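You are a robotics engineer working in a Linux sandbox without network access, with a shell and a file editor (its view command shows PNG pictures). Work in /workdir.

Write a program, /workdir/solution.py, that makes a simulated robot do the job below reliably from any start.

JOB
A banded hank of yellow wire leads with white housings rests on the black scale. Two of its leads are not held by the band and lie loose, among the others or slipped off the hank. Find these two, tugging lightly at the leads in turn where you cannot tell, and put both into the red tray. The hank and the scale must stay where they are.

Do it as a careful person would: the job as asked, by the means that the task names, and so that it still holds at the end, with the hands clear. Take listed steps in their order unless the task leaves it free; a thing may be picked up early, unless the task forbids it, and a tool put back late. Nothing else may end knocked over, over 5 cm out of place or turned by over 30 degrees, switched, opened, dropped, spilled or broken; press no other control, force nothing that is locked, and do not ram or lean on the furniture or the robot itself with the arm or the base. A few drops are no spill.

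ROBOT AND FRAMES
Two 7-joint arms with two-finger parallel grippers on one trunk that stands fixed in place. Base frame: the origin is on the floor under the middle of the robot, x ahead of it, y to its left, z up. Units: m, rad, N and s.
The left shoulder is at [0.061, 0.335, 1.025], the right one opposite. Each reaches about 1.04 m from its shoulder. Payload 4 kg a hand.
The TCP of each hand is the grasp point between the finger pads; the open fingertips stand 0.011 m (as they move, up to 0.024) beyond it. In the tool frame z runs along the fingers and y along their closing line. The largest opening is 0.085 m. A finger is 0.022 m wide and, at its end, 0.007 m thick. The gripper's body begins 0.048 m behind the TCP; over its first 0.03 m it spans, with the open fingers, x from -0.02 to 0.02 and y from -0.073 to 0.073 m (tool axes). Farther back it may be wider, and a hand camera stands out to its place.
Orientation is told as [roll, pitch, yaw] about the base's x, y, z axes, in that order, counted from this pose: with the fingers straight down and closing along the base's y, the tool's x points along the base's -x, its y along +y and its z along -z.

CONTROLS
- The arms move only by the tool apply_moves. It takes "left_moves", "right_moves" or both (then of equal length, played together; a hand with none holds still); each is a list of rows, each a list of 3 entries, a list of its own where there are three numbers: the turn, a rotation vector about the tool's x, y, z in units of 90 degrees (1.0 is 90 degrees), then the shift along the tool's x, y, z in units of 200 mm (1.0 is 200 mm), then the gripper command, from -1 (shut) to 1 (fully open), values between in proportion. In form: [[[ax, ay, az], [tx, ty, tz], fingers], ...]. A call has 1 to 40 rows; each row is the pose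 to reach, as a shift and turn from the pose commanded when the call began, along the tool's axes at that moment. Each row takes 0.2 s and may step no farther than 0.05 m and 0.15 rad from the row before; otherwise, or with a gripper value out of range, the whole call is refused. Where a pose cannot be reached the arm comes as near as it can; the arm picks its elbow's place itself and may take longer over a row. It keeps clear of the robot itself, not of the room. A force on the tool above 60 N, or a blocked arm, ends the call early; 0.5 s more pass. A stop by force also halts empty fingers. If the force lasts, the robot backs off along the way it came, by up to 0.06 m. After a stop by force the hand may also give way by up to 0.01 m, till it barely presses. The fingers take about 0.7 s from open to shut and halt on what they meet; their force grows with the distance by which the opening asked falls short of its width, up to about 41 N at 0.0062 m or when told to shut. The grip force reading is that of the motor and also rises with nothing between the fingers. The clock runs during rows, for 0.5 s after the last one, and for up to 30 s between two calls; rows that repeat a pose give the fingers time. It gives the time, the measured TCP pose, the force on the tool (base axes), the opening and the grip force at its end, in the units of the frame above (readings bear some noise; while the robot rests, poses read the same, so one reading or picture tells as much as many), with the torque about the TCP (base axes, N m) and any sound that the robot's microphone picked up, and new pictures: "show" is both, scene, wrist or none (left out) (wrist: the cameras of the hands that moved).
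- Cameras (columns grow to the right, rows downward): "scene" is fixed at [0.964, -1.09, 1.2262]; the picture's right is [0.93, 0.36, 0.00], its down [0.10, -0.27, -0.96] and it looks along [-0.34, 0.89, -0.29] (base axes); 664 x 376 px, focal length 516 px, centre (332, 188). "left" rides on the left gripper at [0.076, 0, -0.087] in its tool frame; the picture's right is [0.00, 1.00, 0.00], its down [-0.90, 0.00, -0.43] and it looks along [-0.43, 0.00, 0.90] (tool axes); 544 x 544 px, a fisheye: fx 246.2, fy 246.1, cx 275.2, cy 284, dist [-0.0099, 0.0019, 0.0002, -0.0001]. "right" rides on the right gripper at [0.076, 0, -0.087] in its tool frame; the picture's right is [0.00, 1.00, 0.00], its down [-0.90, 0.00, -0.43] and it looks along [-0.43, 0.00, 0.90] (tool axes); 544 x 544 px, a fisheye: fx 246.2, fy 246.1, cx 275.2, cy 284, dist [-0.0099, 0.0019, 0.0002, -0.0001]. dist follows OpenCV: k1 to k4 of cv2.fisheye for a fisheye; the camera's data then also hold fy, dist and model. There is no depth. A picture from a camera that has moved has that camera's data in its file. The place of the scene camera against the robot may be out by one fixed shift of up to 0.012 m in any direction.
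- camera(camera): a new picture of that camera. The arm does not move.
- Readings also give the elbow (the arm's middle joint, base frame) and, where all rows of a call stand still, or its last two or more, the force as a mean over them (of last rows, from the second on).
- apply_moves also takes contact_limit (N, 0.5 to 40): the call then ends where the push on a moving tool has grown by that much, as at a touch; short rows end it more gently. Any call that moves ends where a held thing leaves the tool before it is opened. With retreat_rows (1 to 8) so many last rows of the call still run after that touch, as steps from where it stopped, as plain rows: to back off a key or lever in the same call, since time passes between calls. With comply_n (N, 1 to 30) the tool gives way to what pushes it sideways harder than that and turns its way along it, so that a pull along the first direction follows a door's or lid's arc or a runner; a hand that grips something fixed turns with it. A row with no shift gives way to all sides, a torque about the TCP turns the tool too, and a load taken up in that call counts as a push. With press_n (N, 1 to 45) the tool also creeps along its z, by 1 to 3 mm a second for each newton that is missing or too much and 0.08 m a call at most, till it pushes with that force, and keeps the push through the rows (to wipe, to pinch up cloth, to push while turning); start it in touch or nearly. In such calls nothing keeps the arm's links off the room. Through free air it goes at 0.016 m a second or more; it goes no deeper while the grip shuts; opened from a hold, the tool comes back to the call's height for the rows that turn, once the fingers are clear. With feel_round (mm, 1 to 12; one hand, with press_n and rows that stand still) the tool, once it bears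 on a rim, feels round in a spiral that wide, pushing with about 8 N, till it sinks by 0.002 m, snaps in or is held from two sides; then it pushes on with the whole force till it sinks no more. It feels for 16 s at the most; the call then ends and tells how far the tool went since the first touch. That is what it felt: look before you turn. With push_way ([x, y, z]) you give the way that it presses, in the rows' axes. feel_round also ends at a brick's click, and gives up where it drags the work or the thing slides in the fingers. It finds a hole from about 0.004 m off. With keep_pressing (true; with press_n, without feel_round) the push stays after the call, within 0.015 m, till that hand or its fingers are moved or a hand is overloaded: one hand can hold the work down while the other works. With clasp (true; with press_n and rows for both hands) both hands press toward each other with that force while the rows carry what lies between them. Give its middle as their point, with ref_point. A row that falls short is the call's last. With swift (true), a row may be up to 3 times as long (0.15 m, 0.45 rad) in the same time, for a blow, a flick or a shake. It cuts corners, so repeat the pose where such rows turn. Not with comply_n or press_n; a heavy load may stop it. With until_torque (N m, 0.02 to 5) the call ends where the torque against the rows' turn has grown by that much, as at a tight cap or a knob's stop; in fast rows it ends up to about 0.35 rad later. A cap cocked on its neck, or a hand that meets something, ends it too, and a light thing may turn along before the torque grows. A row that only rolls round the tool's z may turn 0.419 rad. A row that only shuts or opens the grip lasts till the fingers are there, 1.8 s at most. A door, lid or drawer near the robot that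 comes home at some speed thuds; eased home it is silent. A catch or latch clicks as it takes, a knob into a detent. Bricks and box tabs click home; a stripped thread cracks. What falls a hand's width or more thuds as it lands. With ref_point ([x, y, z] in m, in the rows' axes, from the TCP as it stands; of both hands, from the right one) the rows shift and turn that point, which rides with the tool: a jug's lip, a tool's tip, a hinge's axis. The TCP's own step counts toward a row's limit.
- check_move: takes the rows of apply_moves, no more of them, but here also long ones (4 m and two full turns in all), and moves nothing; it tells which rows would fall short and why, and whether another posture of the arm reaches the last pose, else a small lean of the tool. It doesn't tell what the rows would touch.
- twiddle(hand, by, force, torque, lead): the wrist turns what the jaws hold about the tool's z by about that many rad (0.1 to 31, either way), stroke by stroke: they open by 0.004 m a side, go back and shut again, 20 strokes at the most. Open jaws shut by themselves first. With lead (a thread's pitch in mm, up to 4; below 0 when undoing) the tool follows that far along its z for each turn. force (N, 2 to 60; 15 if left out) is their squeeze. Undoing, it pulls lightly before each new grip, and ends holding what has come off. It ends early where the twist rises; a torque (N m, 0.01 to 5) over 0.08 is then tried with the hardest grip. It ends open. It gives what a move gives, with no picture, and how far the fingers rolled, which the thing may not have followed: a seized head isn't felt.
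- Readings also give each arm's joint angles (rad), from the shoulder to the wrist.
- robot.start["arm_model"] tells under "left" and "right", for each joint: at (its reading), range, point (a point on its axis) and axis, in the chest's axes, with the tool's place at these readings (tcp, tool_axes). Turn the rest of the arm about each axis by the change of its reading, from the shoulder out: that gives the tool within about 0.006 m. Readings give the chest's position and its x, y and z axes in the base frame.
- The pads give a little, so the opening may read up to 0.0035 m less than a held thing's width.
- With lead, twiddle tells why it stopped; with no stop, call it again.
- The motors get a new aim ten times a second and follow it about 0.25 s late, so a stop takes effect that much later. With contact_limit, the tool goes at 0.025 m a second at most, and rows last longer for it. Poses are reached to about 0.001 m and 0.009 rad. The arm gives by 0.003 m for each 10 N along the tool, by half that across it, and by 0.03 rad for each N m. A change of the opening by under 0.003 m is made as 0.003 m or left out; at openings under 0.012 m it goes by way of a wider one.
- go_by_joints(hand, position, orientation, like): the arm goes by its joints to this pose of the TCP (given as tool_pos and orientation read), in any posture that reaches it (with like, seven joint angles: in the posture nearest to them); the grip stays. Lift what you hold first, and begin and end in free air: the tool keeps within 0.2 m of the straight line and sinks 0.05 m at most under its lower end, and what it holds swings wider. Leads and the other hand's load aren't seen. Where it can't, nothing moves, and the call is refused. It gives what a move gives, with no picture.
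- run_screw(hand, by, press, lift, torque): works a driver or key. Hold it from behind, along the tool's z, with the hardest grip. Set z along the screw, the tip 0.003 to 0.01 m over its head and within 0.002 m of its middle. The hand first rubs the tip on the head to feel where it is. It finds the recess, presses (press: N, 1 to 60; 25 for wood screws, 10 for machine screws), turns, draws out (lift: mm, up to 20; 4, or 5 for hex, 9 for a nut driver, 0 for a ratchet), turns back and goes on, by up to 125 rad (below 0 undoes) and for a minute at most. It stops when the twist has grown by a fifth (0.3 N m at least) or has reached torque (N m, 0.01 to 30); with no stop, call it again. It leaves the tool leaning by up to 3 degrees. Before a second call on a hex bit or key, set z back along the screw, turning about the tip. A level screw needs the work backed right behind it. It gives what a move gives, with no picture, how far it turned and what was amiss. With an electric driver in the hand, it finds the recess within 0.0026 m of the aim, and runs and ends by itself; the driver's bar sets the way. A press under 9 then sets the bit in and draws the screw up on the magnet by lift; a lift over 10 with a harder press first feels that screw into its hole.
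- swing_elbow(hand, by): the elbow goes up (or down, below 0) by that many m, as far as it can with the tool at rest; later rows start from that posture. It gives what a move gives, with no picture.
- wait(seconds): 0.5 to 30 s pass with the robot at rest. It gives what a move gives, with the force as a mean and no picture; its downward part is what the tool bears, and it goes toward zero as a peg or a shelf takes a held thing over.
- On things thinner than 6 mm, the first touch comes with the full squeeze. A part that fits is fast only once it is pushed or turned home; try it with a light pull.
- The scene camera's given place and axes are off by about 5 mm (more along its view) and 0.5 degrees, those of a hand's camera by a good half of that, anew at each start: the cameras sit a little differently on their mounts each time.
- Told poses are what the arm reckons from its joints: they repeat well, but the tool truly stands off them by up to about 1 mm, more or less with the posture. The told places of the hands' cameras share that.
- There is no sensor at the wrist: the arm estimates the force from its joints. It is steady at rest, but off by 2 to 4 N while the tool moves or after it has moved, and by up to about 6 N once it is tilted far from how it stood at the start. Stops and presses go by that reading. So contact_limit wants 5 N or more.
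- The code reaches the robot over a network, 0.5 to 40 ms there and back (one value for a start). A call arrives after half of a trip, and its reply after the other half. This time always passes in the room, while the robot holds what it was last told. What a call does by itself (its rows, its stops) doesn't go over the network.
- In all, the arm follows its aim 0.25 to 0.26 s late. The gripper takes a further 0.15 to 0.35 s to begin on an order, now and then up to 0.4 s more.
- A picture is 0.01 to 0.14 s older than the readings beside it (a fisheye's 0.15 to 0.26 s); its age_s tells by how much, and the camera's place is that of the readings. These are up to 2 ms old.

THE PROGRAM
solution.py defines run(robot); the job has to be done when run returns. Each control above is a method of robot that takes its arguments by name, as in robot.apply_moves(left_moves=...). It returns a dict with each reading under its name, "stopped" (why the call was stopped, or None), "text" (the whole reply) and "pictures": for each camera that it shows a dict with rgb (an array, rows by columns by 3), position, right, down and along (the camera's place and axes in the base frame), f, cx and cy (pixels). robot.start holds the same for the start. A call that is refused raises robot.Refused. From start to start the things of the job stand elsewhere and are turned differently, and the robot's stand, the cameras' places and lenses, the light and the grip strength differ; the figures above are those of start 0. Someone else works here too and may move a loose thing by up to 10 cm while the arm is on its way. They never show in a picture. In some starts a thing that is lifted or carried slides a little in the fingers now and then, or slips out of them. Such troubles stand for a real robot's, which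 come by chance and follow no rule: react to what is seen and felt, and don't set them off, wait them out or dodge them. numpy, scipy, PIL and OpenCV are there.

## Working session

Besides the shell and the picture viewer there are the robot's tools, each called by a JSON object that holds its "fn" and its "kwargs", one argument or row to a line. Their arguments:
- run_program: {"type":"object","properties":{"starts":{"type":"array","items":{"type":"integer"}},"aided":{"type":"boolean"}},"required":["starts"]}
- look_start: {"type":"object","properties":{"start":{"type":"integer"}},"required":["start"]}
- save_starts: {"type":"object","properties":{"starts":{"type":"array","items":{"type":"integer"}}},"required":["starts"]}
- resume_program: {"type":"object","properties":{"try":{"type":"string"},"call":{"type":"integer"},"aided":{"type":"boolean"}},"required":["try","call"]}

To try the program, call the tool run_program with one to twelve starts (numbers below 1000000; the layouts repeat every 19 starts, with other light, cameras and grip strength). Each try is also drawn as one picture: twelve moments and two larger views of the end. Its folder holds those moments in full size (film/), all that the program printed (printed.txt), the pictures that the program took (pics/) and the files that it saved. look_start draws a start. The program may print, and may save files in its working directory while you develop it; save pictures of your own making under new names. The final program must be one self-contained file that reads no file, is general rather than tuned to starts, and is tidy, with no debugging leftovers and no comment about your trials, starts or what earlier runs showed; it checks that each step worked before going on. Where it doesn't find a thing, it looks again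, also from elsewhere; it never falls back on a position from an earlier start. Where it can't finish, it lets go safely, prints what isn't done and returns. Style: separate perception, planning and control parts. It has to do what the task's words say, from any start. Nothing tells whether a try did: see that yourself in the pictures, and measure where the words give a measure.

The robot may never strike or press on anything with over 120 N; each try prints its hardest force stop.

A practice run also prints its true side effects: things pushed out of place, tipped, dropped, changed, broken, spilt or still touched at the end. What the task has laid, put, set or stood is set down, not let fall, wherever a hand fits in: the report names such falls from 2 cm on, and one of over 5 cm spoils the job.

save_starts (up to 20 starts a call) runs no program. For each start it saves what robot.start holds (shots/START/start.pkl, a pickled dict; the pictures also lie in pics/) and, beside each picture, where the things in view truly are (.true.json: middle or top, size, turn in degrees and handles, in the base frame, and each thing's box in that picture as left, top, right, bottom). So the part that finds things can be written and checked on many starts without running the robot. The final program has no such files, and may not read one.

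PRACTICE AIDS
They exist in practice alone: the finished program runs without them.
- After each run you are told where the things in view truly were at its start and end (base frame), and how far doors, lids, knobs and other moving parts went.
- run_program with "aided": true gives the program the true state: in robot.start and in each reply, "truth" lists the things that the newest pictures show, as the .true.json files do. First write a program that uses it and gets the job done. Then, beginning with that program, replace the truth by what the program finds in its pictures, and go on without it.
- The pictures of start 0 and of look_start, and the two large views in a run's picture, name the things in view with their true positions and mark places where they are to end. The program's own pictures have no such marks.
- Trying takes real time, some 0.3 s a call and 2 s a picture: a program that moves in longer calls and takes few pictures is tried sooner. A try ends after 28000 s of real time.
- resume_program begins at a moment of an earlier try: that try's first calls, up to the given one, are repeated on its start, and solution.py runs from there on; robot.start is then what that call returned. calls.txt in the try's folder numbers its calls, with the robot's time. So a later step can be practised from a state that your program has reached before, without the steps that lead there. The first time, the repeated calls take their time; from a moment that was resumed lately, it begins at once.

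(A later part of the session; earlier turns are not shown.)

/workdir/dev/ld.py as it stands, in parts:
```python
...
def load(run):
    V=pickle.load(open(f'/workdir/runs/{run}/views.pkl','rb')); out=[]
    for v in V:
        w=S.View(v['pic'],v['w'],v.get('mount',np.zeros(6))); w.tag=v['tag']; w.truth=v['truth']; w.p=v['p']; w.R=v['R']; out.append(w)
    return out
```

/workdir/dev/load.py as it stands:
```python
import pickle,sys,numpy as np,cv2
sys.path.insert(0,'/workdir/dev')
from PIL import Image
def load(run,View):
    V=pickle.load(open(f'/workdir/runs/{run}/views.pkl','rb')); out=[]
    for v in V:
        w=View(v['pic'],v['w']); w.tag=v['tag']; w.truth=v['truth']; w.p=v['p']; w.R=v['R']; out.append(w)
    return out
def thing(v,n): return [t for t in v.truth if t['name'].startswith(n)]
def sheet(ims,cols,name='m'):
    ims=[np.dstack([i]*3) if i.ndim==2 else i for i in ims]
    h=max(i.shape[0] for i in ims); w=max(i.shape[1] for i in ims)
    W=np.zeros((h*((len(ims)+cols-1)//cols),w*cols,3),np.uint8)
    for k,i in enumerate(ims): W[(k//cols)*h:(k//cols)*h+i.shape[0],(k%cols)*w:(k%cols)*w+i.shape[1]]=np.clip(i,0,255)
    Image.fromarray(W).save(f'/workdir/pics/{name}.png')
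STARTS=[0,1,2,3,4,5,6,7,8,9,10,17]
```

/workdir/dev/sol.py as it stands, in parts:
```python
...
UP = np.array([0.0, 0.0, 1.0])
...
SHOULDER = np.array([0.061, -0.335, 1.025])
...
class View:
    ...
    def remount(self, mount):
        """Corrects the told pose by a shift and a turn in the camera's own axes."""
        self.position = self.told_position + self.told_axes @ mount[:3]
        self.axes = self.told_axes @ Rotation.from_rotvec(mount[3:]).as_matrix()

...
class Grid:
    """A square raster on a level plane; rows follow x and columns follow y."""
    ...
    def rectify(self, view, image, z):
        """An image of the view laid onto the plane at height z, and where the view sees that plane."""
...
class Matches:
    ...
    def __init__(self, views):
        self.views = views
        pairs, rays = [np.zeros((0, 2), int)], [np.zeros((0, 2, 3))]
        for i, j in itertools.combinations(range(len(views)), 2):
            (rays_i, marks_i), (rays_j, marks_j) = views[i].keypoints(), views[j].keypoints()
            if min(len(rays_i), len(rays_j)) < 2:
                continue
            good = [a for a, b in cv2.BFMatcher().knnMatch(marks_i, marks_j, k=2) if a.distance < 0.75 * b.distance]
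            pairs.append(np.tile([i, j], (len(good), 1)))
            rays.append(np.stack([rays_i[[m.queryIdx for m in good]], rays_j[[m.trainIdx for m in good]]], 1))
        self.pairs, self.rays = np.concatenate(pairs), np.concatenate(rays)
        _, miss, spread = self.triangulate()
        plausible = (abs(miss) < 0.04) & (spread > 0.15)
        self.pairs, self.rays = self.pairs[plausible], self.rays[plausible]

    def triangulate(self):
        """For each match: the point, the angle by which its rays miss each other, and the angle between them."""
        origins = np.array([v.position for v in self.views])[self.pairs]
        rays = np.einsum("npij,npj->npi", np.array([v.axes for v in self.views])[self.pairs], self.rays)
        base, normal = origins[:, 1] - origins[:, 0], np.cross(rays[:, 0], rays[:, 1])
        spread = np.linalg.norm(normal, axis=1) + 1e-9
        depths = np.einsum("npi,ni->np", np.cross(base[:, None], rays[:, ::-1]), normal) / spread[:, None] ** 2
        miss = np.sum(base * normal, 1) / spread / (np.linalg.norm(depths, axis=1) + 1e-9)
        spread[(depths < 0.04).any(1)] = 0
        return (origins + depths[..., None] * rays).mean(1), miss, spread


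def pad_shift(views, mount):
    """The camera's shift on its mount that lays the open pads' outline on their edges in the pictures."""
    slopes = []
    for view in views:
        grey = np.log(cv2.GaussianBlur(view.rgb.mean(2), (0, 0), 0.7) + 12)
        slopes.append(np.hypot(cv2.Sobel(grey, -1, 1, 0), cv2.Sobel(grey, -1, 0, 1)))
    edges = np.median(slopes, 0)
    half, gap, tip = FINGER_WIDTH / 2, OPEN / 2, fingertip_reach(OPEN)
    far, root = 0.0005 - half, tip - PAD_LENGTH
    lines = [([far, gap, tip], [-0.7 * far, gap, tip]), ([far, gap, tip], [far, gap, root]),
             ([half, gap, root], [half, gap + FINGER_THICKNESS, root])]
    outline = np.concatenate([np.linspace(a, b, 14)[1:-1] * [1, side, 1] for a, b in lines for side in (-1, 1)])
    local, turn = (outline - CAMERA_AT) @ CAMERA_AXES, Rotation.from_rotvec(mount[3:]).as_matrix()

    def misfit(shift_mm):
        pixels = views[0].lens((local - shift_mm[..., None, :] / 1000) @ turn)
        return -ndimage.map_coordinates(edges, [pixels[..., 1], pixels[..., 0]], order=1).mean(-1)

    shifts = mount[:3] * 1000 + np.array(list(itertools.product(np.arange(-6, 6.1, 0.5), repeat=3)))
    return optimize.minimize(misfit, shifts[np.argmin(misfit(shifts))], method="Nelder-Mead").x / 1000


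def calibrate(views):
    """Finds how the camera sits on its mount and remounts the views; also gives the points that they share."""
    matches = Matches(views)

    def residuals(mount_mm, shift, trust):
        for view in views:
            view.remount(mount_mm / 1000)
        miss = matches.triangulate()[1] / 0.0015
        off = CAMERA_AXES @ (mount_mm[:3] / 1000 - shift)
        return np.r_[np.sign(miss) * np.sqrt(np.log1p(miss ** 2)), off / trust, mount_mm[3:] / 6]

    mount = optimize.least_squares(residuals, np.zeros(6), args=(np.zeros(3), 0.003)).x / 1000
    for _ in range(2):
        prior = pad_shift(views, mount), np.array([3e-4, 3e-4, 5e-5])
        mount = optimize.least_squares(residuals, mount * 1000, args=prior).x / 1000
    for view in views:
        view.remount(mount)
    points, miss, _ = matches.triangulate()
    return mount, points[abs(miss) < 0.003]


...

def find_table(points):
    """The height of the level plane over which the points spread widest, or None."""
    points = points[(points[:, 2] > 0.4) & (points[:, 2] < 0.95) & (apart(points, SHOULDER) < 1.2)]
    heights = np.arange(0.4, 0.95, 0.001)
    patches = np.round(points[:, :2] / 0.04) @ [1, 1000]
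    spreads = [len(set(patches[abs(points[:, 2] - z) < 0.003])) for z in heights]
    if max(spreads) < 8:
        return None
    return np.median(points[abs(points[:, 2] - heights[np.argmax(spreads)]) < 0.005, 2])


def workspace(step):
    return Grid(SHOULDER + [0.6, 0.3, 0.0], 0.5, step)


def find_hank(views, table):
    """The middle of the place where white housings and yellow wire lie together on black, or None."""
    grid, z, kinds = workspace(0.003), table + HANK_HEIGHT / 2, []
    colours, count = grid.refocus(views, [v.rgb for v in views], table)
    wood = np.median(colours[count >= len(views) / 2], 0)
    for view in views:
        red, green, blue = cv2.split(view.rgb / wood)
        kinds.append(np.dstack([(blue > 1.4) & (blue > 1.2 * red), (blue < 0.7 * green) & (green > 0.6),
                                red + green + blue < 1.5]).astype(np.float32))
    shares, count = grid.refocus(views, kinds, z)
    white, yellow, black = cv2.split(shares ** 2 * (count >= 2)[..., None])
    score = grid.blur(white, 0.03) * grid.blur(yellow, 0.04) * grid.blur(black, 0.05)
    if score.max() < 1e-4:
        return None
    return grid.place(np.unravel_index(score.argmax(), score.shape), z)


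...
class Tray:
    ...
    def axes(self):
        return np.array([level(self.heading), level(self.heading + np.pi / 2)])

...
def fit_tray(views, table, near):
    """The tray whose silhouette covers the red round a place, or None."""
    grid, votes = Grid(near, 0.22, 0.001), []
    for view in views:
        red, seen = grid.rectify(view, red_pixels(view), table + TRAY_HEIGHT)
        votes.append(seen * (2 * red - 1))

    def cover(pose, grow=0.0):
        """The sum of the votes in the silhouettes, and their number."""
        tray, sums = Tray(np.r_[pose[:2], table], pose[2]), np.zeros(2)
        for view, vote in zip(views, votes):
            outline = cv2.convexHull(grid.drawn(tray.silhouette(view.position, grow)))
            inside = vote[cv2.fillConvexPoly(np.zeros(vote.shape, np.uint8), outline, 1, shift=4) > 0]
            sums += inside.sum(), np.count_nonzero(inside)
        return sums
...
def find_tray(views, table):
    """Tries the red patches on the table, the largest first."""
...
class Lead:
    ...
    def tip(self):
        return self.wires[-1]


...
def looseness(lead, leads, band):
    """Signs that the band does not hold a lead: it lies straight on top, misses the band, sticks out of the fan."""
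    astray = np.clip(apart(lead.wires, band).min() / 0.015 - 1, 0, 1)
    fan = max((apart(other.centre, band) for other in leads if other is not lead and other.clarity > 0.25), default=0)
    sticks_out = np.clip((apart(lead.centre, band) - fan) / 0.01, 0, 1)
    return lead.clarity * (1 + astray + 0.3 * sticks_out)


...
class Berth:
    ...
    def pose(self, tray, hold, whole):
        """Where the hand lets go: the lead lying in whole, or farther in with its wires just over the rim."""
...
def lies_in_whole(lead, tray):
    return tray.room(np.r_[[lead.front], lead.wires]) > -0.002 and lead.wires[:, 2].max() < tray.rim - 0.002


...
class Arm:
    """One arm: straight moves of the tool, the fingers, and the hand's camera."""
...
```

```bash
            count = max(1, int(np.ceil(max(np.linalg.norm(shift) / step, np.linalg.norm(turn) / 0.13))))
            shares = list(np.arange(1, min(count, 34) + 1) / count)
            last = last and count <= 34
            shares += [1.0] * (max(settle, 2 * look) if last else 0)
            rows = [[list(turn * s / (np.pi / 2)), list(shift * s / 0.2), 2 * self.asked / OPEN - 1] for s in shares]
            if look and last:
                options["show"] = "wrist"
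            self._read(self.robot.apply_moves(**{f"{self.hand}_moves": rows}, **options))
            if self.holding and (self.opening < 0.002 or "left the tool" in (self.stopped or "")):
                self.holding = False
                raise Dropped()
            if last or self.stopped:
                break
        off = Rotation.from_matrix(self.pose.axes.T @ goal.axes).magnitude()
        return np.linalg.norm(self.pose.position - goal.position) < 0.003 and off < 0.06

    def rise(self, z, **options):
        """Straight up till the TCP is at least at the height z."""
        if self.pose.position[2] < z - 0.002:
            self.move(self.pose.shifted(UP * (z - self.pose.position[2])), step=0.015, **options)

    def look_from(self, pose):
        self.move(pose, OPEN, look=True)
        if self.stopped:
            raise Unfinished(f"the arm was stopped while looking: {self.stopped}")
        return self.view

    def shut(self, **options):
        """Shuts the fingers; tells whether one housing is between them."""
        self.move(opening=SHUT, settle=4, **options)
        self.holding = HOUSING_HEIGHT - 0.003 < self.opening < HOUSING_WIDTH + 0.002
        return self.holding

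    def let_go(self, opening=EASED):
        self.holding = False
        self.move(opening=opening, settle=3)


class Job:
    """The steps of the job, each checked before the next."""

    def __init__(self, robot):
        self.arm, self.idle_arm = Arm(robot, "right"), Arm(robot, "left")
        self.table = self.hank = self.band = self.tray = self.white = None
        self.lookouts = []
        self.came_free = 0
        self.in_tray = []
        self.fallen = []
        self.held_fast = []

    @property
    def look_height(self):
        """For the fingertips: just over everything."""
        return self.table + HANK_HEIGHT + 0.01

    @property
    def travel_height(self):
        """For the TCP: a held lead clears everything."""
        return self.look_height + 0.028

    def do(self):
        self.clear_idle_arm()
        self.get_bearings()
        tidyings = 0
        for _ in range(24):
            untidy = [lead for lead in self.in_tray if not lies_in_whole(lead, self.tray)]
            try:
                if untidy and tidyings < 2:
                    tidyings += 1
                    self.tidy(untidy[0])
                elif len(self.in_tray) >= LOOSE_LEADS:
                    return
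                elif self.take(self.choose_lead()):
                    tidyings = 0
                    self.lay_down(free_berths(self.tray, self.in_tray)[0], whole=False)
                else:
                    continue
            except Dropped:
                print("A lead slipped out of the fingers; looking for it.")
                self.fallen.append(self.arm.pose.position + 0.05 * level(heading_of(self.arm.pose.axes[:, 0])))
                self.arm.let_go(AJAR)
            self.inspect_tray()
        raise Unfinished("the attempts are used up")

    def clear_idle_arm(self):
        aside = Pose(SHOULDER * [1, -1, 1] + [0.26, 0.215, 0.025], attitude(np.pi + 0.6))
        self.idle_arm.move(aside)
        if self.idle_arm.stopped:
            raise Unfinished(f"the left arm could not be taken aside: {self.idle_arm.stopped}")

    def survey(self, pattern, middle, heading=0.0, height=None):
        if self.table is not None:
            self.arm.rise(self.travel_height)
        return [self.arm.look_from(pose) for pose in viewpoints(pattern, middle, heading, height or self.look_height)]

    def overviews(self):
        """Yields more and more views of the table from high up."""
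        views = []
        for across in (0.28, 0.1, 0.5):
            views = views + self.survey(LOOKOUT, SHOULDER + [0.58, across, 0.0], height=SHOULDER[2] - 0.065)
            yield views

    def get_bearings(self):
        """Finds table, hank and tray."""
        for self.lookouts in self.overviews():
            self.arm.mount, points = calibrate(self.lookouts)
            self.table = find_table(points)
            if self.table is not None:
                self.hank, self.tray = find_hank(self.lookouts, self.table), find_tray(self.lookouts, self.table)
                if self.hank is not None and self.tray is not None:
                    return
        raise Unfinished("the hank or the red tray was not found")

    def find_tray_again(self):
        for views in self.overviews():
            tray = find_tray(views, self.table)
            if tray:
                return tray
        raise Unfinished("the red tray was not found again")

    def update_tray(self, views):
        """Measures the tray anew; tells how far it is from where it was known to be."""
        known = self.tray
        tray = fit_tray(views, self.table, known.centre)
        if tray is None:
            if self.arm.holding:
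                tray = self.find_tray_while_holding()
            else:
                tray = self.find_tray_again()
        tray.heading += np.pi * np.round((known.heading - tray.heading) / np.pi)
        self.tray = tray
        return apart(tray.centre, known.centre) + TRAY_HALF[0] * abs(tray.heading - known.heading)

    def find_tray_while_holding(self):
        self.arm.rise(self.travel_height)
        heading = heading_of(self.arm.pose.axes[:, 0])
        for pose in viewpoints(LOOKOUT, self.tray.centre, heading, self.travel_height + 0.03):
            self.arm.move(pose, step=0.02, look=True)
            tray = self.arm.view and find_tray([self.arm.view], self.table)
            if tray:
                return tray
        raise Unfinished("the red tray was not found again")

    def leads_round(self, middle):
        """Surveys a place and gives the leads there that are not in the tray."""
        views = self.survey(RING, middle)
        if self.white is None:
            self.arm.mount, points = calibrate(self.lookouts + views)
            self.table = find_table(points[abs(points[:, 2] - self.table) < 0.008]) or self.table
            self.white = white_level(views, self.hank)
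        volume = Volume(views, self.white, middle, 0.15, self.table, self.table + HANK_HEIGHT + 0.005)
        if middle is self.hank:
            self.band = volume.band
        return [lead for lead in find_leads(volume) if self.tray.room(lead.centre) < 0]

    def choose_lead(self):
        """A clearly loose lead from where one fell, the hank or round it; else the next on the hank to tug at."""
        around = [self.hank + 0.13 * level(heading) for heading in np.radians([90, 180, 270, 0])]
        doubtful = []
        for place in self.fallen[-1:] + [self.hank] + ([] if self.held_fast else around):
            leads = self.leads_round(place)
            ranked = sorted(((looseness(lead, leads, self.band), lead) for lead in leads
                             if all(apart(lead.centre, tried) > 0.006 for tried in self.held_fast)),
                            key=lambda pair: -pair[0])
            if ranked and ranked[0][0] > CLEARLY_LOOSE:
                return ranked[0][1]
            if place is self.hank:
                doubtful = ranked
        if not doubtful or len(self.held_fast) >= 8:
            raise Unfinished("no further loose lead was found")
        return doubtful[0][1]

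    def grip(self, lead, pose, **options):
        """Comes down on the housing if it is still there, and shuts; tells whether it is held."""
        arm = self.arm
        arm.rise(self.travel_height)
        arm.move(pose.shifted(UP * max(0.03, self.travel_height - pose.position[2])), AJAR)
        if not arm.move(pose.shifted(0.03 * UP), step=0.015, look=True) or not still_there(arm.view, self.white, lead):
            return False
        arm.move(pose.shifted(0.012 * UP), step=0.015)
        arm.move(pose, contact_limit=6)
        if arm.pose.position[2] - pose.position[2] > 0.004:
            return False
        if not arm.shut(**options):
            arm.let_go(AJAR)
            return False
        self.hold = Hold.of(lead, arm.pose)
        return True

    def take(self, lead):
        """Grips a lead and tugs it lightly; lifts it if it comes alone, and puts it back if the hank follows."""
        arm = self.arm
        if not self.grip(lead, grip_among_leads(lead, self.table), look=True):
            return False
        gripped, before = arm.pose, arm.view
        arm.move(gripped.shifted(0.002 * UP - TUG * level(lead.heading)), step=0.004, look=True)
        if arm.stopped or hank_followed(before, arm.view, self.white, self.hank, lead):
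            arm.move(gripped, step=0.004)
            arm.let_go(AJAR)
            self.held_fast.append(lead.centre)
            return False
        self.fallen.clear()
        arm.rise(self.travel_height)
        return True

    def lay_down(self, berth, whole):
        """Lowers the held lead into the tray, watching that the tray stays there, and lets go."""
        arm = self.arm
        for _ in range(5):
            pose = berth.pose(self.tray, self.hold, whole)
            over_rim = self.tray.rim + 0.008 - (pose.position[2] - fingertip_reach(AJAR))
            lift = max(over_rim, arm.pose.position[2] - pose.position[2])
            arm.rise(pose.position[2] + lift)
            if lift > over_rim + 0.01:
                arm.move(pose.shifted(lift * UP), step=0.02, look=True)
                if self.update_tray([arm.view]) > 0.01:
                    berth = free_berths(self.tray, self.in_tray)[0]
                    continue
            arm.move(pose.shifted(over_rim * UP), step=0.015, look=True)
            if self.update_tray([arm.view]) > 0.004:
                arm.rise(self.travel_height)
                continue
            arm.move(berth.pose(self.tray, self.hold, whole), settle=2, look=True, contact_limit=6)
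            if self.update_tray([arm.view]) < 0.01 and arm.pose.gap(self.tray.floor, EASED) < 0.012:
                arm.let_go()
                return
            arm.rise(self.travel_height)
        raise Unfinished("the lead could not be lowered into the tray")

    def tidy(self, lead):
        """Grips a lead in the tray afresh and lays it in whole, leaving the easiest berth for one yet to come."""
        berths = free_berths(self.tray, [other for other in self.in_tray if other is not lead])
        berth = berths[0]
        if len(self.in_tray) < LOOSE_LEADS:
            berth = Berth(berth.end, -berth.side)
        pose = grip_in_tray(lead, self.tray, np.arcsin(berth.comfort(self.tray).axes[2, 0]))
        if room_for_fingers(pose, self.tray) and self.grip(lead, pose):
            self.lay_down(berth, whole=True)

    def inspect_tray(self):
        """Finds the leads whose housings lie in the tray."""
        heading = self.tray.heading + (free_berths(self.tray, [])[0].end < 0) * np.pi
        for _ in range(3):
            views = self.survey(OVAL, self.tray.centre, heading)
            if self.update_tray(views) < 0.02:
                break
        volume = Volume(views, self.white, self.tray.centre, 0.13, self.table, self.tray.rim + 0.025)
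        self.in_tray = [lead for lead in find_leads(volume)
                        if lead.clarity > 0.3 and self.tray.room(lead.centre) > 0 and lead.centre[2] < self.tray.rim]

    def withdraw(self):
        """Sets down what the hand still holds, and takes it clear."""
        arm = self.arm
        if arm.holding:
            arm.holding = False
            arm.move(arm.pose.shifted(-UP * arm.pose.gap(self.table + 0.002, EASED)), contact_limit=6)
            arm.let_go()
        if self.table is not None:
            arm.rise(self.travel_height + 0.08)
            arm.move(opening=OPEN, settle=2)


def run(robot):
    job = Job(robot)
    try:
        job.do()
        print("Both loose leads are in the red tray.")
    except (Unfinished, robot.Refused) as trouble:
        print(f"Not done: {len(job.in_tray)} of {LOOSE_LEADS} loose leads are in the red tray; {trouble}.")
    finally:
        job.withdraw()
E
cat > ld.py <<'E'
import pickle,sys,numpy as np,cv2,json,glob,time
from load import sheet,thing,STARTS
import sol as S
def load(run):
    V=pickle.load(open(f'/workdir/runs/{run}/views.pkl','rb')); out=[]
    for v in V:
        w=S.View(v['pic'],v['w'],v.get('mount',np.zeros(6))); w.tag=v['tag']; w.truth=v['truth']; w.p=v['p']; w.R=v['R']; out.append(w)
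    return out
E
cat > t_1.py <<'E'
from ld import *
for s in STARTS:
    A=load(f'006_start{s}'); V=[v for v in A if v.tag=='over']; t=time.time()
    m,P=S.calibrate(V); z=S.find_table(P); c=np.array(thing(V[2],'parts scale')[0]['centre'])
    h=S.find_hank(V,z or 0.75); T=S.find_tray(V,z or 0.75); tt=thing(V[2],'rework')[0]
    err=lambda T,tt: None if T is None else np.r_[(T.centre-tt['centre'])[:2]*1e3,(np.degrees(T.heading)-tt['yaw']+90)%180-90].round(1)
    o=f"{s} n{len(P)} z{z and round(z,4)} hank {None if h is None else (h-c)[:2].round(3)} tray {err(T,tt)} {time.time()-t:.0f}s"
    m,P=S.calibrate(V+[v for v in A if v.tag=='survey']); z=S.find_table(P[abs(P[:,2]-z)<0.008]); o+=f' z{z:.4f}'
    for v in A: v.remount(m)
    for v in A:
        if v.tag in('carry','low','set') and v is not None and A.index(v)<22:
            tt=thing(v,'rework')[0]; o+=f" {v.tag[0]}{err(S.fit_tray([v],z,np.array(tt['centre'])+[0.03,0.02,0]),tt)}"
    print(o)
E
python t_1.py
```

```text
0 n105 z0.7475 hank [ 0.018 -0.004] tray [ 0.2 -0.   1. ] 2s z0.7497 c[ 0.3 -0.2 -0. ] l[ 1.  -0.1  0.5] s[ 0.5 -1.1 -0.3]
1 n137 z0.7468 hank [ 0.01 -0.  ] tray [-3.1  1.  -0.5] 1s z0.7494 c[ 0.3 -1.2  0.3] l[ 0.6 -0.9  0.8] s[ 1.  -1.3  0.5]
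2 n120 z0.742 hank [ 0.008 -0.007] tray [-4.   0.4 -0.9] 1s z0.7484 c[-0.1 -0.5  0.4] l[-1.2 -0.5  0.3] s[-2.  -0.8  0.2]
3 n83 z0.7512 hank [ 0.013 -0.   ] tray [-2.3 -0.8 -0.2] 1s z0.7498 c[-0.2 -2.   0.8] l[-0.5 -1.9  0.7] s[-0.4 -2.8  0.8]
4 n73 z0.7673 hank [-0.001  0.006] tray [-8.9 -6.7 -0.5] 1s z0.7672 cNone lNone sNone
5 n76 z0.7667 hank [-0.005  0.006] tray [-7. -9. -0.] 1s z0.7685 cNone lNone sNone
6 n87 z0.7499 hank [ 0.013 -0.003] tray [-0.6  0.6  0.2] 1s z0.7502 c[ 0.5  0.8 -0.4] l[ 0.4 -0.  -0.3] s[-0.9 -0.6  0.8]
7 n137 z0.7477 hank [ 0.016 -0.008] tray [-1.1 -2.5 -0.4] 1s z0.7494 c[-1.  -0.4 -0.4] l[-0.2 -1.4 -0.5] s[-0.8 -1.7  0. ]
8 n146 z0.7488 hank [ 0.019 -0.003] tray [ 0.3  0.6 -0.1] 1s z0.7492 c[-0.1  0.9  0.2] l[-0.   0.2 -0.1] s[-1.2  0.5  0.1]
9 n132 z0.7495 hank [ 0.017 -0.006] tray [-0.4 -2.6  0.3] 1s z0.7506 c[-1.5 -0.7  0.3] l[-0.6 -1.6  0.4] s[-1.5 -0.9  0.1]
10 n94 z0.7489 hank [ 0.017 -0.003] tray [ 0.3 -0.4 -0.3] 1s z0.7490 c[-0.7 -0.7 -0.7] l[-0.9 -0.9 -0.2] s[-1.  -1.   0.6]
17 n101 z0.7498 hank [0.017 0.001] tray [ 0.7 -1.1  1.2] 1s z0.7508 c[-0.5 -1.2  0.8] l[-0.9 -1.8  0.4] s[-0.5 -1.3  0.4]
```

```bash
cd /workdir/dev && python - <<'E'
import re
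s=open('sol.py').read()
a=s.index('def find_table(points)'); b=s.index('def find_hank')
s=s[:a]+'''def workspace(step):
    return Grid(SHOULDER + [0.6, 0.3, 0.0], 0.5, step)


def find_table(views, grid, heights):
    """The height of the level plane on which the views' textures agree over the widest area."""
    textures = []
    for view in views:
        grey = np.log(view.rgb.mean(2, dtype=np.float32) + 12)
        texture = cv2.GaussianBlur(grey, (0, 0), 1.2) - cv2.GaussianBlur(grey, (0, 0), 4)
        textures.append(texture / np.sqrt(cv2.GaussianBlur(texture ** 2, (0, 0), 6) + 1e-5))

    def agreement(z):
        planes = [np.multiply(*grid.rectify(view, texture, z)) for view, texture in zip(views, textures)]
        return np.sum(sum(planes) ** 2) / np.sum(np.square(planes))

    return max(heights, key=agreement)


'''+s[b:]
s=s.replace('''    for view in views:
        view.remount(mount)
    points, miss, _ = matches.triangulate()
    return mount, points[abs(miss) < 0.003]''','''    for view in views:
        view.remount(mount)
    return mount''').replace('"""Finds how the camera sits on its mount and remounts the views; also gives the points that they share."""','"""Finds how the camera sits on its mount, from shared features and the open fingers, and remounts the views."""')
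s=s.replace('''        _, miss, spread = self.triangulate()''','''        miss, spread = self.triangulate()''').replace('''"""For each match: the point, the angle by which its rays miss each other, and the angle between them."""''','''"""For each match: the angle by which its rays miss each other, and the angle between them."""''').replace("return (origins + depths[..., None] * rays).mean(1), miss, spread","return miss, spread").replace("matches.triangulate()[1] / 0.0015","matches.triangulate()[0] / 0.0015")
s=s.replace('''            self.arm.mount, points = calibrate(self.lookouts)
            self.table = find_table(points)
            if self.table is not None:
                self.hank, self.tray = find_hank(self.lookouts, self.table), find_tray(self.lookouts, self.table)
                if self.hank is not None and self.tray is not None:
                    return
''','''            self.arm.mount = calibrate(self.lookouts)
            self.table = find_table(self.lookouts, workspace(0.003), np.arange(0.55, 0.88, 0.002))
            self.hank, self.tray = find_hank(self.lookouts, self.table), find_tray(self.lookouts, self.table)
            if self.hank is not None and self.tray is not None:
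                return
''').replace('''            self.arm.mount, points = calibrate(self.lookouts + views)
            self.table = find_table(points[abs(points[:, 2] - self.table) < 0.008]) or self.table
''','''            self.arm.mount = calibrate(self.lookouts + views)
            self.table = find_table(views, Grid(middle, 0.25, 0.001), self.table + np.arange(-0.008, 0.008, 0.0004))
''')
open('sol.py','w').write(s)
E
cat > t_1.py <<'E'
from ld import *
for s in STARTS:
    A=load(f'006_start{s}'); V=[v for v in A if v.tag=='over']; t=time.time()
    m=S.calibrate(V); z=S.find_table(V,S.workspace(0.003),np.arange(0.55,0.88,0.002)); c=np.array(thing(V[2],'parts scale')[0]['centre'])
    h=S.find_hank(V,z or 0.75); T=S.find_tray(V,z or 0.75); tt=thing(V[2],'rework')[0]
    err=lambda T,tt: None if T is None else np.r_[(T.centre-tt['centre'])[:2]*1e3,(np.degrees(T.heading)-tt['yaw']+90)%180-90].round(1)
    o=f"{s} z{z and round(z,4)} hank {None if h is None else (h-c)[:2].round(3)} tray {err(T,tt)} {time.time()-t:.0f}s"
    W=[v for v in A if v.tag=='survey']
    m=S.calibrate(V+W); z=S.find_table(W,S.Grid(h,0.25,0.001),z+np.arange(-0.008,0.008,0.0004)); o+=f' z{z:.4f}'
    for v in A: v.remount(m)
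    for v in A:
        if v.tag in('carry','low','set') and v is not None and A.index(v)>22:
            tt=thing(v,'rework')[0]; o+=f" {v.tag[0]}{err(S.fit_tray([v],z,np.array(tt['centre'])+[0.03,0.02,0]),tt)}"
    print(o)
E
python t_1.py
```

```text
0 z0.752 hank [ 0.015 -0.001] tray [ 0.6 -1.   0.3] 4s z0.7492 cNone l[-0.  -0.4 -0.3] s[-1.1 -1.4 -0.9]
1 z0.75 hank [ 0.01 -0.  ] tray [-4.3  0.5 -0.4] 5s z0.7496 cNone l[-0.1 -0.1 -0.2] s[-0.1 -0.9 -0.5]
2 z0.75 hank [-0.001 -0.001] tray [-6.5 -1.3 -0.5] 4s z0.7492 cNone l[ 0.1 -2.1 -0. ] s[ 1.2 -3.1 -1. ]
3 z0.752 hank [ 0.013 -0.   ] tray [-2.6 -1.7 -0.5] 4s z0.7496 cNone l[-1.  -2.2 -0.6] s[-0.8 -2.9 -0.4]
4 z0.752 hank [ 0.017 -0.   ] tray [-1.6  0.8 -0.1] 4s z0.7504 cNone lNone s[-2.2  1.9 -1.2]
5 z0.752 hank [ 0.007 -0.   ] tray [-4.6 -2.3 -0.1] 4s z0.7496 cNone l[-0.  -1.   0.1] s[ 0.4 -1.  -0.6]
6 z0.752 hank [ 0.013 -0.   ] tray [-1.3 -0.9  0.1] 3s z0.7496 cNone lNone s[-0.6 -0.4 -1. ]
7 z0.75 hank [ 0.016 -0.005] tray [-0.7 -4.  -0. ] 3s z0.7496 cNone l[-0.2 -1.8 -1.3] s[-0.7 -1.7 -0.9]
8 z0.752 hank [ 0.016 -0.   ] tray [ 0.7 -1.3 -0.6] 3s z0.7488 cNone l[-0.1  0.9 -0.4] s[-2.   1.2 -0.4]
9 z0.754 hank [ 0.014 -0.006] tray [-1.1 -3.2 -0. ] 4s z0.7508 cNone lNone s[-1.3 -0.7 -1.6]
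10 z0.752 hank [ 0.014 -0.003] tray [-0.9 -1.6  0.1] 4s z0.7496 c[-0.6  0.3 -0.2] l[-2.3 -0.2 -0.8] s[-2.4  0.3 -0.9]
17 z0.752 hank [0.014 0.001] tray [ 0.1 -1.9  1.4] 4s z0.7508 cNone l[-1.6 -1.6 -0.1] s[-1.3 -1.6 -0.7]
```

```bash
cd /workdir/dev && python - <<'E'
s=open('sol.py').read()
s=s.replace('''        votes.append(seen * (2 * red - 1))
''','''        bridged = cv2.morphologyEx(red, cv2.MORPH_CLOSE, cv2.getStructuringElement(cv2.MORPH_ELLIPSE, (25, 25)))
        votes.append(seen * (2 * bridged - 1))
''')
open('sol.py','w').write(s)
E
cat > hook.py <<'E'


# ---- development hook
import pickle, sys, time, traceback
LOG=[]; TXT=[]
def say(*a): TXT.append(' '.join(str(x) for x in a))
_read0=Arm._read
def _read1(self,reply):
    _read0(self,reply)
    f=sys._getframe(1); names=[]
    while f is not None and len(names)<6:
        n=f.f_code.co_name
        if n not in('move','_move1','<listcomp>','look_from','w','rise'): names.append(n)
        f=f.f_back
    tag='/'.join(names[:2])
    if self.view is not None and self.hand=='right':
        LOG.append(dict(tag=tag,pic=reply['pictures']['right'],p=self.pose.position,R=self.pose.axes,w=self.opening,truth=reply.get('truth'),t=reply['time'],mount=self.mount.copy()))
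    if reply['stopped']: say('  STOP',reply['time'],tag,reply['stopped'][:110],self.pose.position.round(4),self.opening)
Arm._read=_read1
_move0=Arm.move
def _move1(self,goal=None,*a,**k):
    ok=_move0(self,goal,*a,**k)
    if not ok and goal is not None: say('  short',sys._getframe(1).f_code.co_name,((self.pose.position-goal.position)*1e3).round(1),round(Rotation.from_matrix(self.pose.axes.T@goal.axes).magnitude(),3),'q7',self.wrist_roll,'strain',round(goal.strain,2))
    return ok
Arm.move=_move1
def fmt(x):
    if isinstance(x,Lead): return f"L({x.centre.round(4)} h{np.degrees(x.heading):.0f} s{x.slope:.2f} w{x.width*1e3:.0f} c{x.clarity:.2f} tip{x.tip.round(3)})"
    if isinstance(x,Tray): return f"T({x.centre.round(4)} {np.degrees(x.heading):.1f})"
    if isinstance(x,Berth): return str(x)
    if isinstance(x,(bool,np.bool_)) or x is None: return str(x)
    if isinstance(x,float): return f'{x:.4f}'
    return ''
def wrap(owner,name,extra=None):
    f=getattr(owner,name) if not isinstance(owner,dict) else owner[name]
    def w(*a,**k):
        r=f(*a,**k); say(len(LOG),name,*[fmt(x) for x in a if isinstance(x,Berth)],'->',fmt(r),extra(a,r) if extra else ''); return r
    if isinstance(owner,dict): owner[name]=w
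    else: setattr(owner,name,w)
def tloc(j,p): return (((p-j.tray.centre)@np.r_[j.tray.axes,[UP]].T)*1e3).round(0)
wrap(Job,'get_bearings',lambda a,r:(a[0].table,a[0].hank.round(3),fmt(a[0].tray)))
wrap(Job,'leads_round',lambda a,r:(round(a[0].table,4),a[0].band.round(3),[(round(float(looseness(l,r,a[0].band)),2),round(float(l.clarity),2)) for l in r[:5]]))
for n in('choose_lead','take','tidy','lay_down'): wrap(Job,n)
wrap(Job,'grip',lambda a,r:(a[0].arm.opening,((a[0].arm.pose.position-a[2].position)*1e3).round(1)))
wrap(Job,'update_tray',lambda a,r:fmt(a[0].tray))
wrap(Job,'inspect_tray',lambda a,r:[(fmt(l),tloc(a[0],l.front),tloc(a[0],l.tip),bool(lies_in_whole(l,a[0].tray))) for l in a[0].in_tray])
for n in('still_there','hank_followed','room_for_fingers'): wrap(globals(),n)
_run0=run
def run(robot):
    np.set_printoptions(suppress=True,legacy='1.25')
    try: _run0(robot)
    except Exception: say(traceback.format_exc()); print('EXC',traceback.format_exc()[-300:])
    finally:
        pickle.dump(LOG,open('views.pkl','wb')); open('log.txt','w').write('\n'.join(TXT)+'\n')
E
cat > mk.sh <<'E'
#!/bin/sh
cd /workdir/dev; cat sol.py hook.py $1 > ../solution.py
E
chmod +x mk.sh; cp ../solution.py aided_baseline.py; ./mk.sh; python t_1.py | cut -d' ' -f1,12-; python -m pyflakes sol.py 2>&1 | head
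```

```text
0 0.3] 4s z0.7492 c[-0.1  0.7 -0.3] l[0.4 0.1 0.1] s[-0.1 -1.1 -0.9]
1 0.3 -0.5] 4s z0.7496 c[0.4 0.9 0.1] l[ 0.  -0.1 -0.2] s[-0.2 -0.8 -0.5]
2 c[ 0.9 -2.9 -0.1] l[-0.1 -1.9 -0. ] s[ 1.4 -2.9 -0.7]
3 -1.7 -0.4] 3s z0.7496 c[-1.2 -1.5 -0.9] l[-0.8 -1.9 -1.1] s[-0.8 -2.8 -0.3]
4  0.  -0.1] 4s z0.7504 c[-0.   1.8 -0.5] l[-1.   2.6 -0.6] s[-2.   1.8 -0.5]
5 -2.3 -0.1] 3s z0.7496 c[ 0.4 -0.5 -0.2] l[ 0.5 -0.8  0.1] s[-0.1 -1.1 -0.2]
6 -0.5 -0.6] 4s z0.7496 c[0.5 0.5 0.1] l[ 0.1 -0.5  0.1] s[-1.3 -0.5 -0.6]
7 0. ] 4s z0.7496 c[ 0.8 -0.7 -1. ] l[-0.  -1.8 -1.1] s[-0.4 -2.2 -1.3]
8 0.6 -1.1  0.2] 4s z0.7488 c[-1.1  1.3 -0.5] l[-0.   0.9 -0.4] s[-1.1  0.7 -0.5]
9 4s z0.7508 c[-0.1 -1.2 -0.5] l[-1.  -0.7 -0.5] s[-0.9 -0.7 -1.1]
10 ] 4s z0.7496 c[-0.6  0.3 -0.2] l[-2.  -0.3 -0.5] s[-2.3  0.5 -0.9]
17 4s z0.7508 c[ 0.4 -1.1 -0.2] l[-1.5 -1.7 -0. ] s[-1.5 -1.8 -0.7]
python3.13: No module named pyflakes
```

{"fn": "run_program", "kwargs": {
  "starts": [0],
  "aided": true
}}

```text
start 0: the program ran to its end; ended at 785 s after 375 calls; force stops 0; side effects: scale tare was pressed out of turn; picture: runs/007_start0/film.png
truly, at the start (base frame, m): flexible wire lead middle [0.672, -0.189, 0.792], turned -38.0 degrees; rework tray middle [0.572, 0.069, 0.763], turned -142.0 degrees; flexible wire lead middle [0.624, -0.114, 0.788], turned -87.0 degrees; banded lead hank middle [0.735, -0.15, 0.787], turned -90.0 degrees; parts scale middle [0.7, -0.16, 0.759], turned -90.0 degrees; parts scale tare button middle [0.614, -0.215, 0.769], slid to -0.0 (shut 0.0, open 0.002); pass tray middle [0.803, 0.103, 0.763], turned -90.0 degrees; checker power switch middle [0.888, 0.003, 0.791], turned to -12.0 degrees (shut -12.0, open 12.0)
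truly, at the end (base frame, m): flexible wire lead middle [0.64, -0.202, 0.775], turned -58.0 degrees; rework tray middle [0.572, 0.069, 0.763], turned -142.0 degrees; flexible wire lead middle [0.532, 0.016, 0.759], turned -32.0 degrees; banded lead hank middle [0.737, -0.156, 0.787], turned -90.0 degrees; parts scale middle [0.692, -0.166, 0.759], turned -90.0 degrees; checker test key middle [0.888, -0.035, 0.794], slid to -0.0 (shut 0.0, open 0.003); checker power switch middle [0.888, 0.003, 0.791], turned to -12.0 degrees (shut -12.0, open 12.0); clip checker middle [0.915, -0.035, 0.778], turned -90.0 degrees; pass tray middle [0.803, 0.103, 0.763], turned -90.0 degrees; insulating tape roll middle [1.105, -0.107, 0.763], turned -90.0 degrees; parts scale tare button middle [0.607, -0.221, 0.769], slid to -0.0 (shut 0.0, open 0.002); insulating tape roll middle [1.1, -0.04, 0.763], turned -90.0 degrees; smoky storage box middle [1.135, -0.115, 0.825], turned -90.0 degrees; checker cord middle [1.102, -0.255, 0.76]; insulating tape roll middle [1.165, -0.035, 0.763], turned -90.0 degrees; small bag of terminal locks middle [1.076, 0.224, 0.759]
truly, parts that move: parts scale tare button slides from 0 (shut) to 2 (open) mm: -0 at the start, -0 to 2 on the way, -0 at the end; checker power switch turns from -12 (shut) to 12 (open) degrees: -12 at the start, -12 to -12 on the way, -12 at the end; checker test key slides from 0 (shut) to 3 (open) mm: -0 at the start, -0 to -0 on the way, -0 at the end
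Not done: 1 of 2 loose leads are in the red tray; the attempts are used up.
```

```bash
cd /workdir && cut -c1-260 runs/007_start0/log.txt | head -60
```

```text
5 get_bearings -> None (0.7500000000000002, array([ 0.715, -0.164,  0.78 ]), 'T([0.5708 0.0672 0.75  ] 37.9)')
14 leads_round ->  (0.7496, array([ 0.766, -0.111,  0.79 ]), [(1.77, 0.88), (1.09, 0.84), (0.44, 0.44), (0.39, 0.39), (0.39, 0.39)])
14 choose_lead -> L([ 0.6724 -0.1874  0.7926] h53 s0.05 w11 c0.88 tip[ 0.752 -0.068  0.801]) 
15 still_there -> True 
16 grip -> True (0.0108, array([-0.3, -0.6,  0.8]))
17 hank_followed -> True 
17 take -> False 
26 leads_round ->  (0.7496, array([ 0.764, -0.115,  0.79 ]), [(1.76, 0.88), (1.13, 0.87), (0.49, 0.49), (0.4, 0.4), (0.39, 0.39)])
26 choose_lead -> L([ 0.6228 -0.1152  0.7876] h4 s0.05 w11 c0.87 tip[ 0.766 -0.107  0.794]) 
27 still_there -> True 
28 grip -> True (0.0108, array([ 0.1,  0.2, -0.2]))
29 hank_followed -> False 
29 take -> True 
30 update_tray -> 0.0023 T([0.5721 0.0684 0.7496] 38.3)
31 update_tray -> 0.0013 T([0.5719 0.0682 0.7496] 39.0)
32 update_tray -> 0.0009 T([0.5718 0.0682 0.7496] 38.5)
32 lay_down Berth(end=1, side=1) -> None 
38 update_tray -> 0.0018 T([0.5729 0.0696 0.7496] 38.4)
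38 inspect_tray -> None [('L([0.5469 0.0367 0.7586] h59 s0.05 w11 c0.87 tip[0.622 0.158 0.778])', array([-52., -14.,   8.]), array([94., 39., 28.]), False)]
38 room_for_fingers -> True 
39 still_there -> True 
39 grip -> True (0.0108, array([-0.2, -0.1, -0.1]))
40 update_tray -> 0.0014 T([0.5719 0.0687 0.7496] 38.5)
41 update_tray -> 0.0010 T([0.5718 0.0688 0.7496] 39.0)
41 lay_down Berth(end=1, side=1) -> None 
41 tidy -> None 
47 update_tray -> 0.0021 T([0.5728 0.0695 0.7496] 38.4)
47 inspect_tray -> None [('L([0.5329 0.0177 0.7597] h58 s-0.09 w11 c0.89 tip[0.609 0.14  0.755])', array([-75., -20.,  11.]), array([72., 33.,  6.]), True)]
56 leads_round ->  (0.7496, array([ 0.763, -0.108,  0.788]), [(2.05, 0.89), (0.58, 0.58), (0.51, 0.51), (0.48, 0.48), (0.44, 0.44)])
56 choose_lead -> L([ 0.632  -0.204   0.7749] h23 s0.29 w11 c0.89 tip[ 0.756 -0.14   0.813]) 
57 still_there -> True 
58 grip -> True (0.0108, array([0.5, 0. , 2.4]))
  short take [ 2.9  1.4 -1. ] 0.007 q7 0.443 strain 0.0
59 hank_followed -> True 
  short take [-3.7 -1.5  0.3] 0.013 q7 0.431 strain 0.0
59 take -> False 
68 leads_round ->  (0.7496, array([ 0.761, -0.111,  0.788]), [(0.61, 0.61), (1.37, 0.6), (0.44, 0.44), (0.43, 0.43), (0.43, 0.43)])
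68 choose_lead -> L([ 0.6358 -0.1292  0.7876] h9 s0.00 w11 c0.61 tip[ 0.778 -0.108  0.783]) 
69 still_there -> True 
  STOP 211.7 grip/take stopped in row 1 (right hand): the force on the tool changed by as much as was asked; the commanded pose now l [ 0.6194 -0.1314  0.8155] 0.0181
  short grip [0.3 0.4 6. ] 0.008 q7 0.028 strain 0.0
69 grip -> False (0.0181, array([0.3, 0.4, 6. ]))
69 take -> False 
78 leads_round ->  (0.7496, array([ 0.763, -0.11 ,  0.788]), [(1.32, 0.58), (0.52, 0.52), (0.4, 0.4), (0.37, 0.37), (0.65, 0.32)])
78 choose_lead -> L([ 0.8564 -0.0716  0.8106] h90 s-0.05 w10 c0.32 tip[0.859 0.072 0.796]) 
79 still_there -> False 
79 grip -> False (0.0181, array([-0.1, -1.3, 30.9]))
79 take -> False 
88 leads_round ->  (0.7496, array([ 0.763, -0.11 ,  0.788]), [(1.24, 0.55), (0.49, 0.49), (0.4, 0.4), (0.38, 0.38), (0.32, 0.32)])
88 choose_lead -> L([ 0.8566 -0.0714  0.8106] h91 s-0.05 w10 c0.26 tip[0.856 0.072 0.799]) 
89 still_there -> False 
89 grip -> False (0.0176, array([-0.1, -1.1, 29.9]))
89 take -> False 
98 leads_round ->  (0.7496, array([ 0.763, -0.11 ,  0.788]), [(1.26, 0.56), (0.5, 0.5), (0.45, 0.45), (0.39, 0.39), (0.29, 0.29)])
98 choose_lead -> L([ 0.6375 -0.1287  0.7876] h10 s-0.00 w11 c0.50 tip[ 0.78  -0.108  0.78 ]) 
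99 still_there -> True 
  STOP 299.1 grip/take stopped in row 1 (right hand): the force on the tool changed by as much as was asked; the commanded pose now l [ 0.6214 -0.1308  0.8157] 0.0181
  short grip [0.5 0.7 6.2] 0.004 q7 0.319 strain 0.0
99 grip -> False (0.0181, array([0.5, 0.7, 6.2]))
99 take -> False 
```

View /workdir/runs/007_start0/film.png

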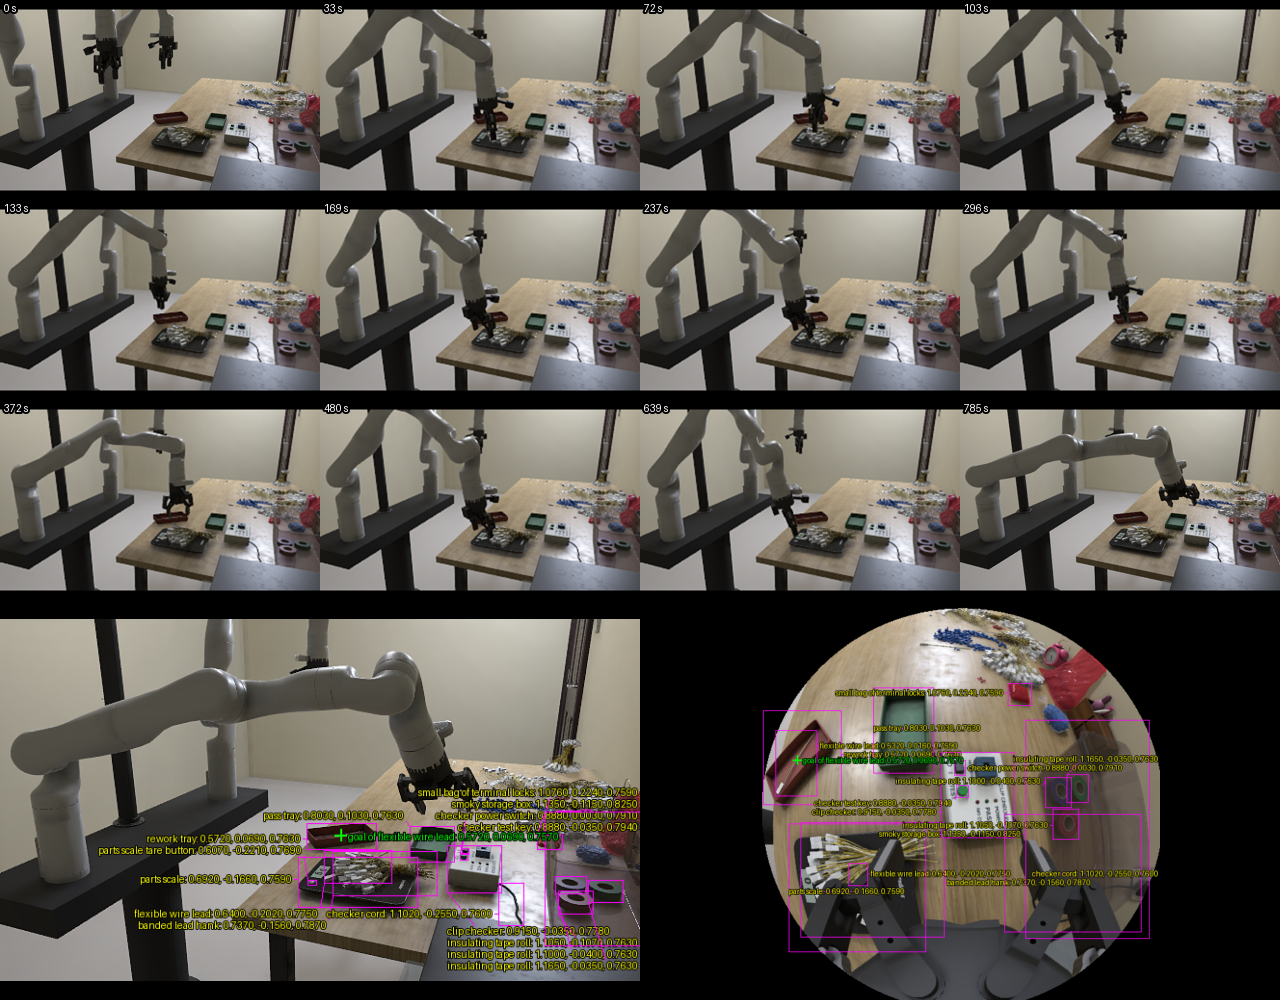

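```bash
cd /workdir/dev && cat > ev2.py <<'E'
from ld import *
def events(run,upto=999):
    V=pickle.load(open(f'/workdir/runs/{run}/views.pkl','rb')); last=None
    for i,v in enumerate(V[:upto]):
        T=[t for t in v['truth'] or [] if t['name'].startswith(('flex','banded','rework','parts scale')) and t['centre'][1]<0.33 and 'tare' not in t['name']]
        cur={f"{t['name'][:4]}{t['centre']}{t['yaw']:.0f}/{t.get('tilt')}" for t in T}
        if last is None: last=set()
        if cur-last: print(i+1,v['t'],v['tag'],v['p'].round(3),' '.join(sorted(cur-last)))
        last|=cur
if __name__=='__main__': events(sys.argv[1],int(sys.argv[2]) if len(sys.argv)>2 else 999)
E
python ev2.py 007_start0 62; python - <<'E'
from ld import *
A=load('007_start0')
sheet([cv2.resize(A[i-1].rgb[130:380,150:400],None,fx=2,fy=2,interpolation=cv2.INTER_CUBIC) for i in (15,16,17,27,28,29,30,57,58,59,39,41)],4)
E
```

```text
1 0.0 __init__/__init__ [ 0.454 -0.3    1.034] band[0.735, -0.15, 0.787]-90/0 flex[0.624, -0.114, 0.788]-87/88 flex[0.672, -0.189, 0.792]-38/87 part[0.7, -0.16, 0.759]-90/0 rewo[0.572, 0.069, 0.763]-142/0
16 55.4 shut/grip [ 0.662 -0.202  0.815] flex[0.672, -0.188, 0.792]-38/87
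17 56.9 take/do [ 0.657 -0.208  0.816] band[0.733, -0.153, 0.787]-91/0 flex[0.622, -0.117, 0.788]-88/88 flex[0.668, -0.195, 0.793]-38/87
18 62.3 survey/leads_round [ 0.605 -0.243  0.832] flex[0.622, -0.116, 0.788]-88/88 flex[0.671, -0.189, 0.792]-38/87
29 94.1 take/do [ 0.598 -0.116  0.81 ] flex[0.615, -0.116, 0.79]-88/88
30 97.8 lay_down/do [0.533 0.019 0.848] flex[0.543, 0.034, 0.828]-33/87 flex[0.632, -0.205, 0.775]-67/75
31 99.4 lay_down/do [0.533 0.019 0.809] flex[0.543, 0.035, 0.788]-33/88
32 101.5 lay_down/do [0.537 0.02  0.781] flex[0.546, 0.036, 0.761]-32/88
33 106.3 survey/inspect_tray [ 0.494 -0.038  0.833] flex[0.546, 0.036, 0.759]-32/87
40 127.1 lay_down/tidy [0.537 0.025 0.808] flex[0.532, 0.018, 0.785]-33/93
41 129.2 lay_down/tidy [0.537 0.024 0.781] flex[0.532, 0.016, 0.758]-32/93
42 134.1 survey/inspect_tray [ 0.494 -0.039  0.832] flex[0.532, 0.016, 0.759]-32/97
58 176.4 shut/grip [ 0.614 -0.212  0.795] band[0.734, -0.153, 0.787]-91/0 flex[0.632, -0.204, 0.775]-66/75
59 178.0 take/do [ 0.61  -0.213  0.796] band[0.731, -0.154, 0.787]-91/0 flex[0.628, -0.206, 0.776]-66/75 part[0.697, -0.162, 0.759]-90/0
60 183.7 survey/leads_round [ 0.604 -0.242  0.833] flex[0.628, -0.206, 0.775]-67/75
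```

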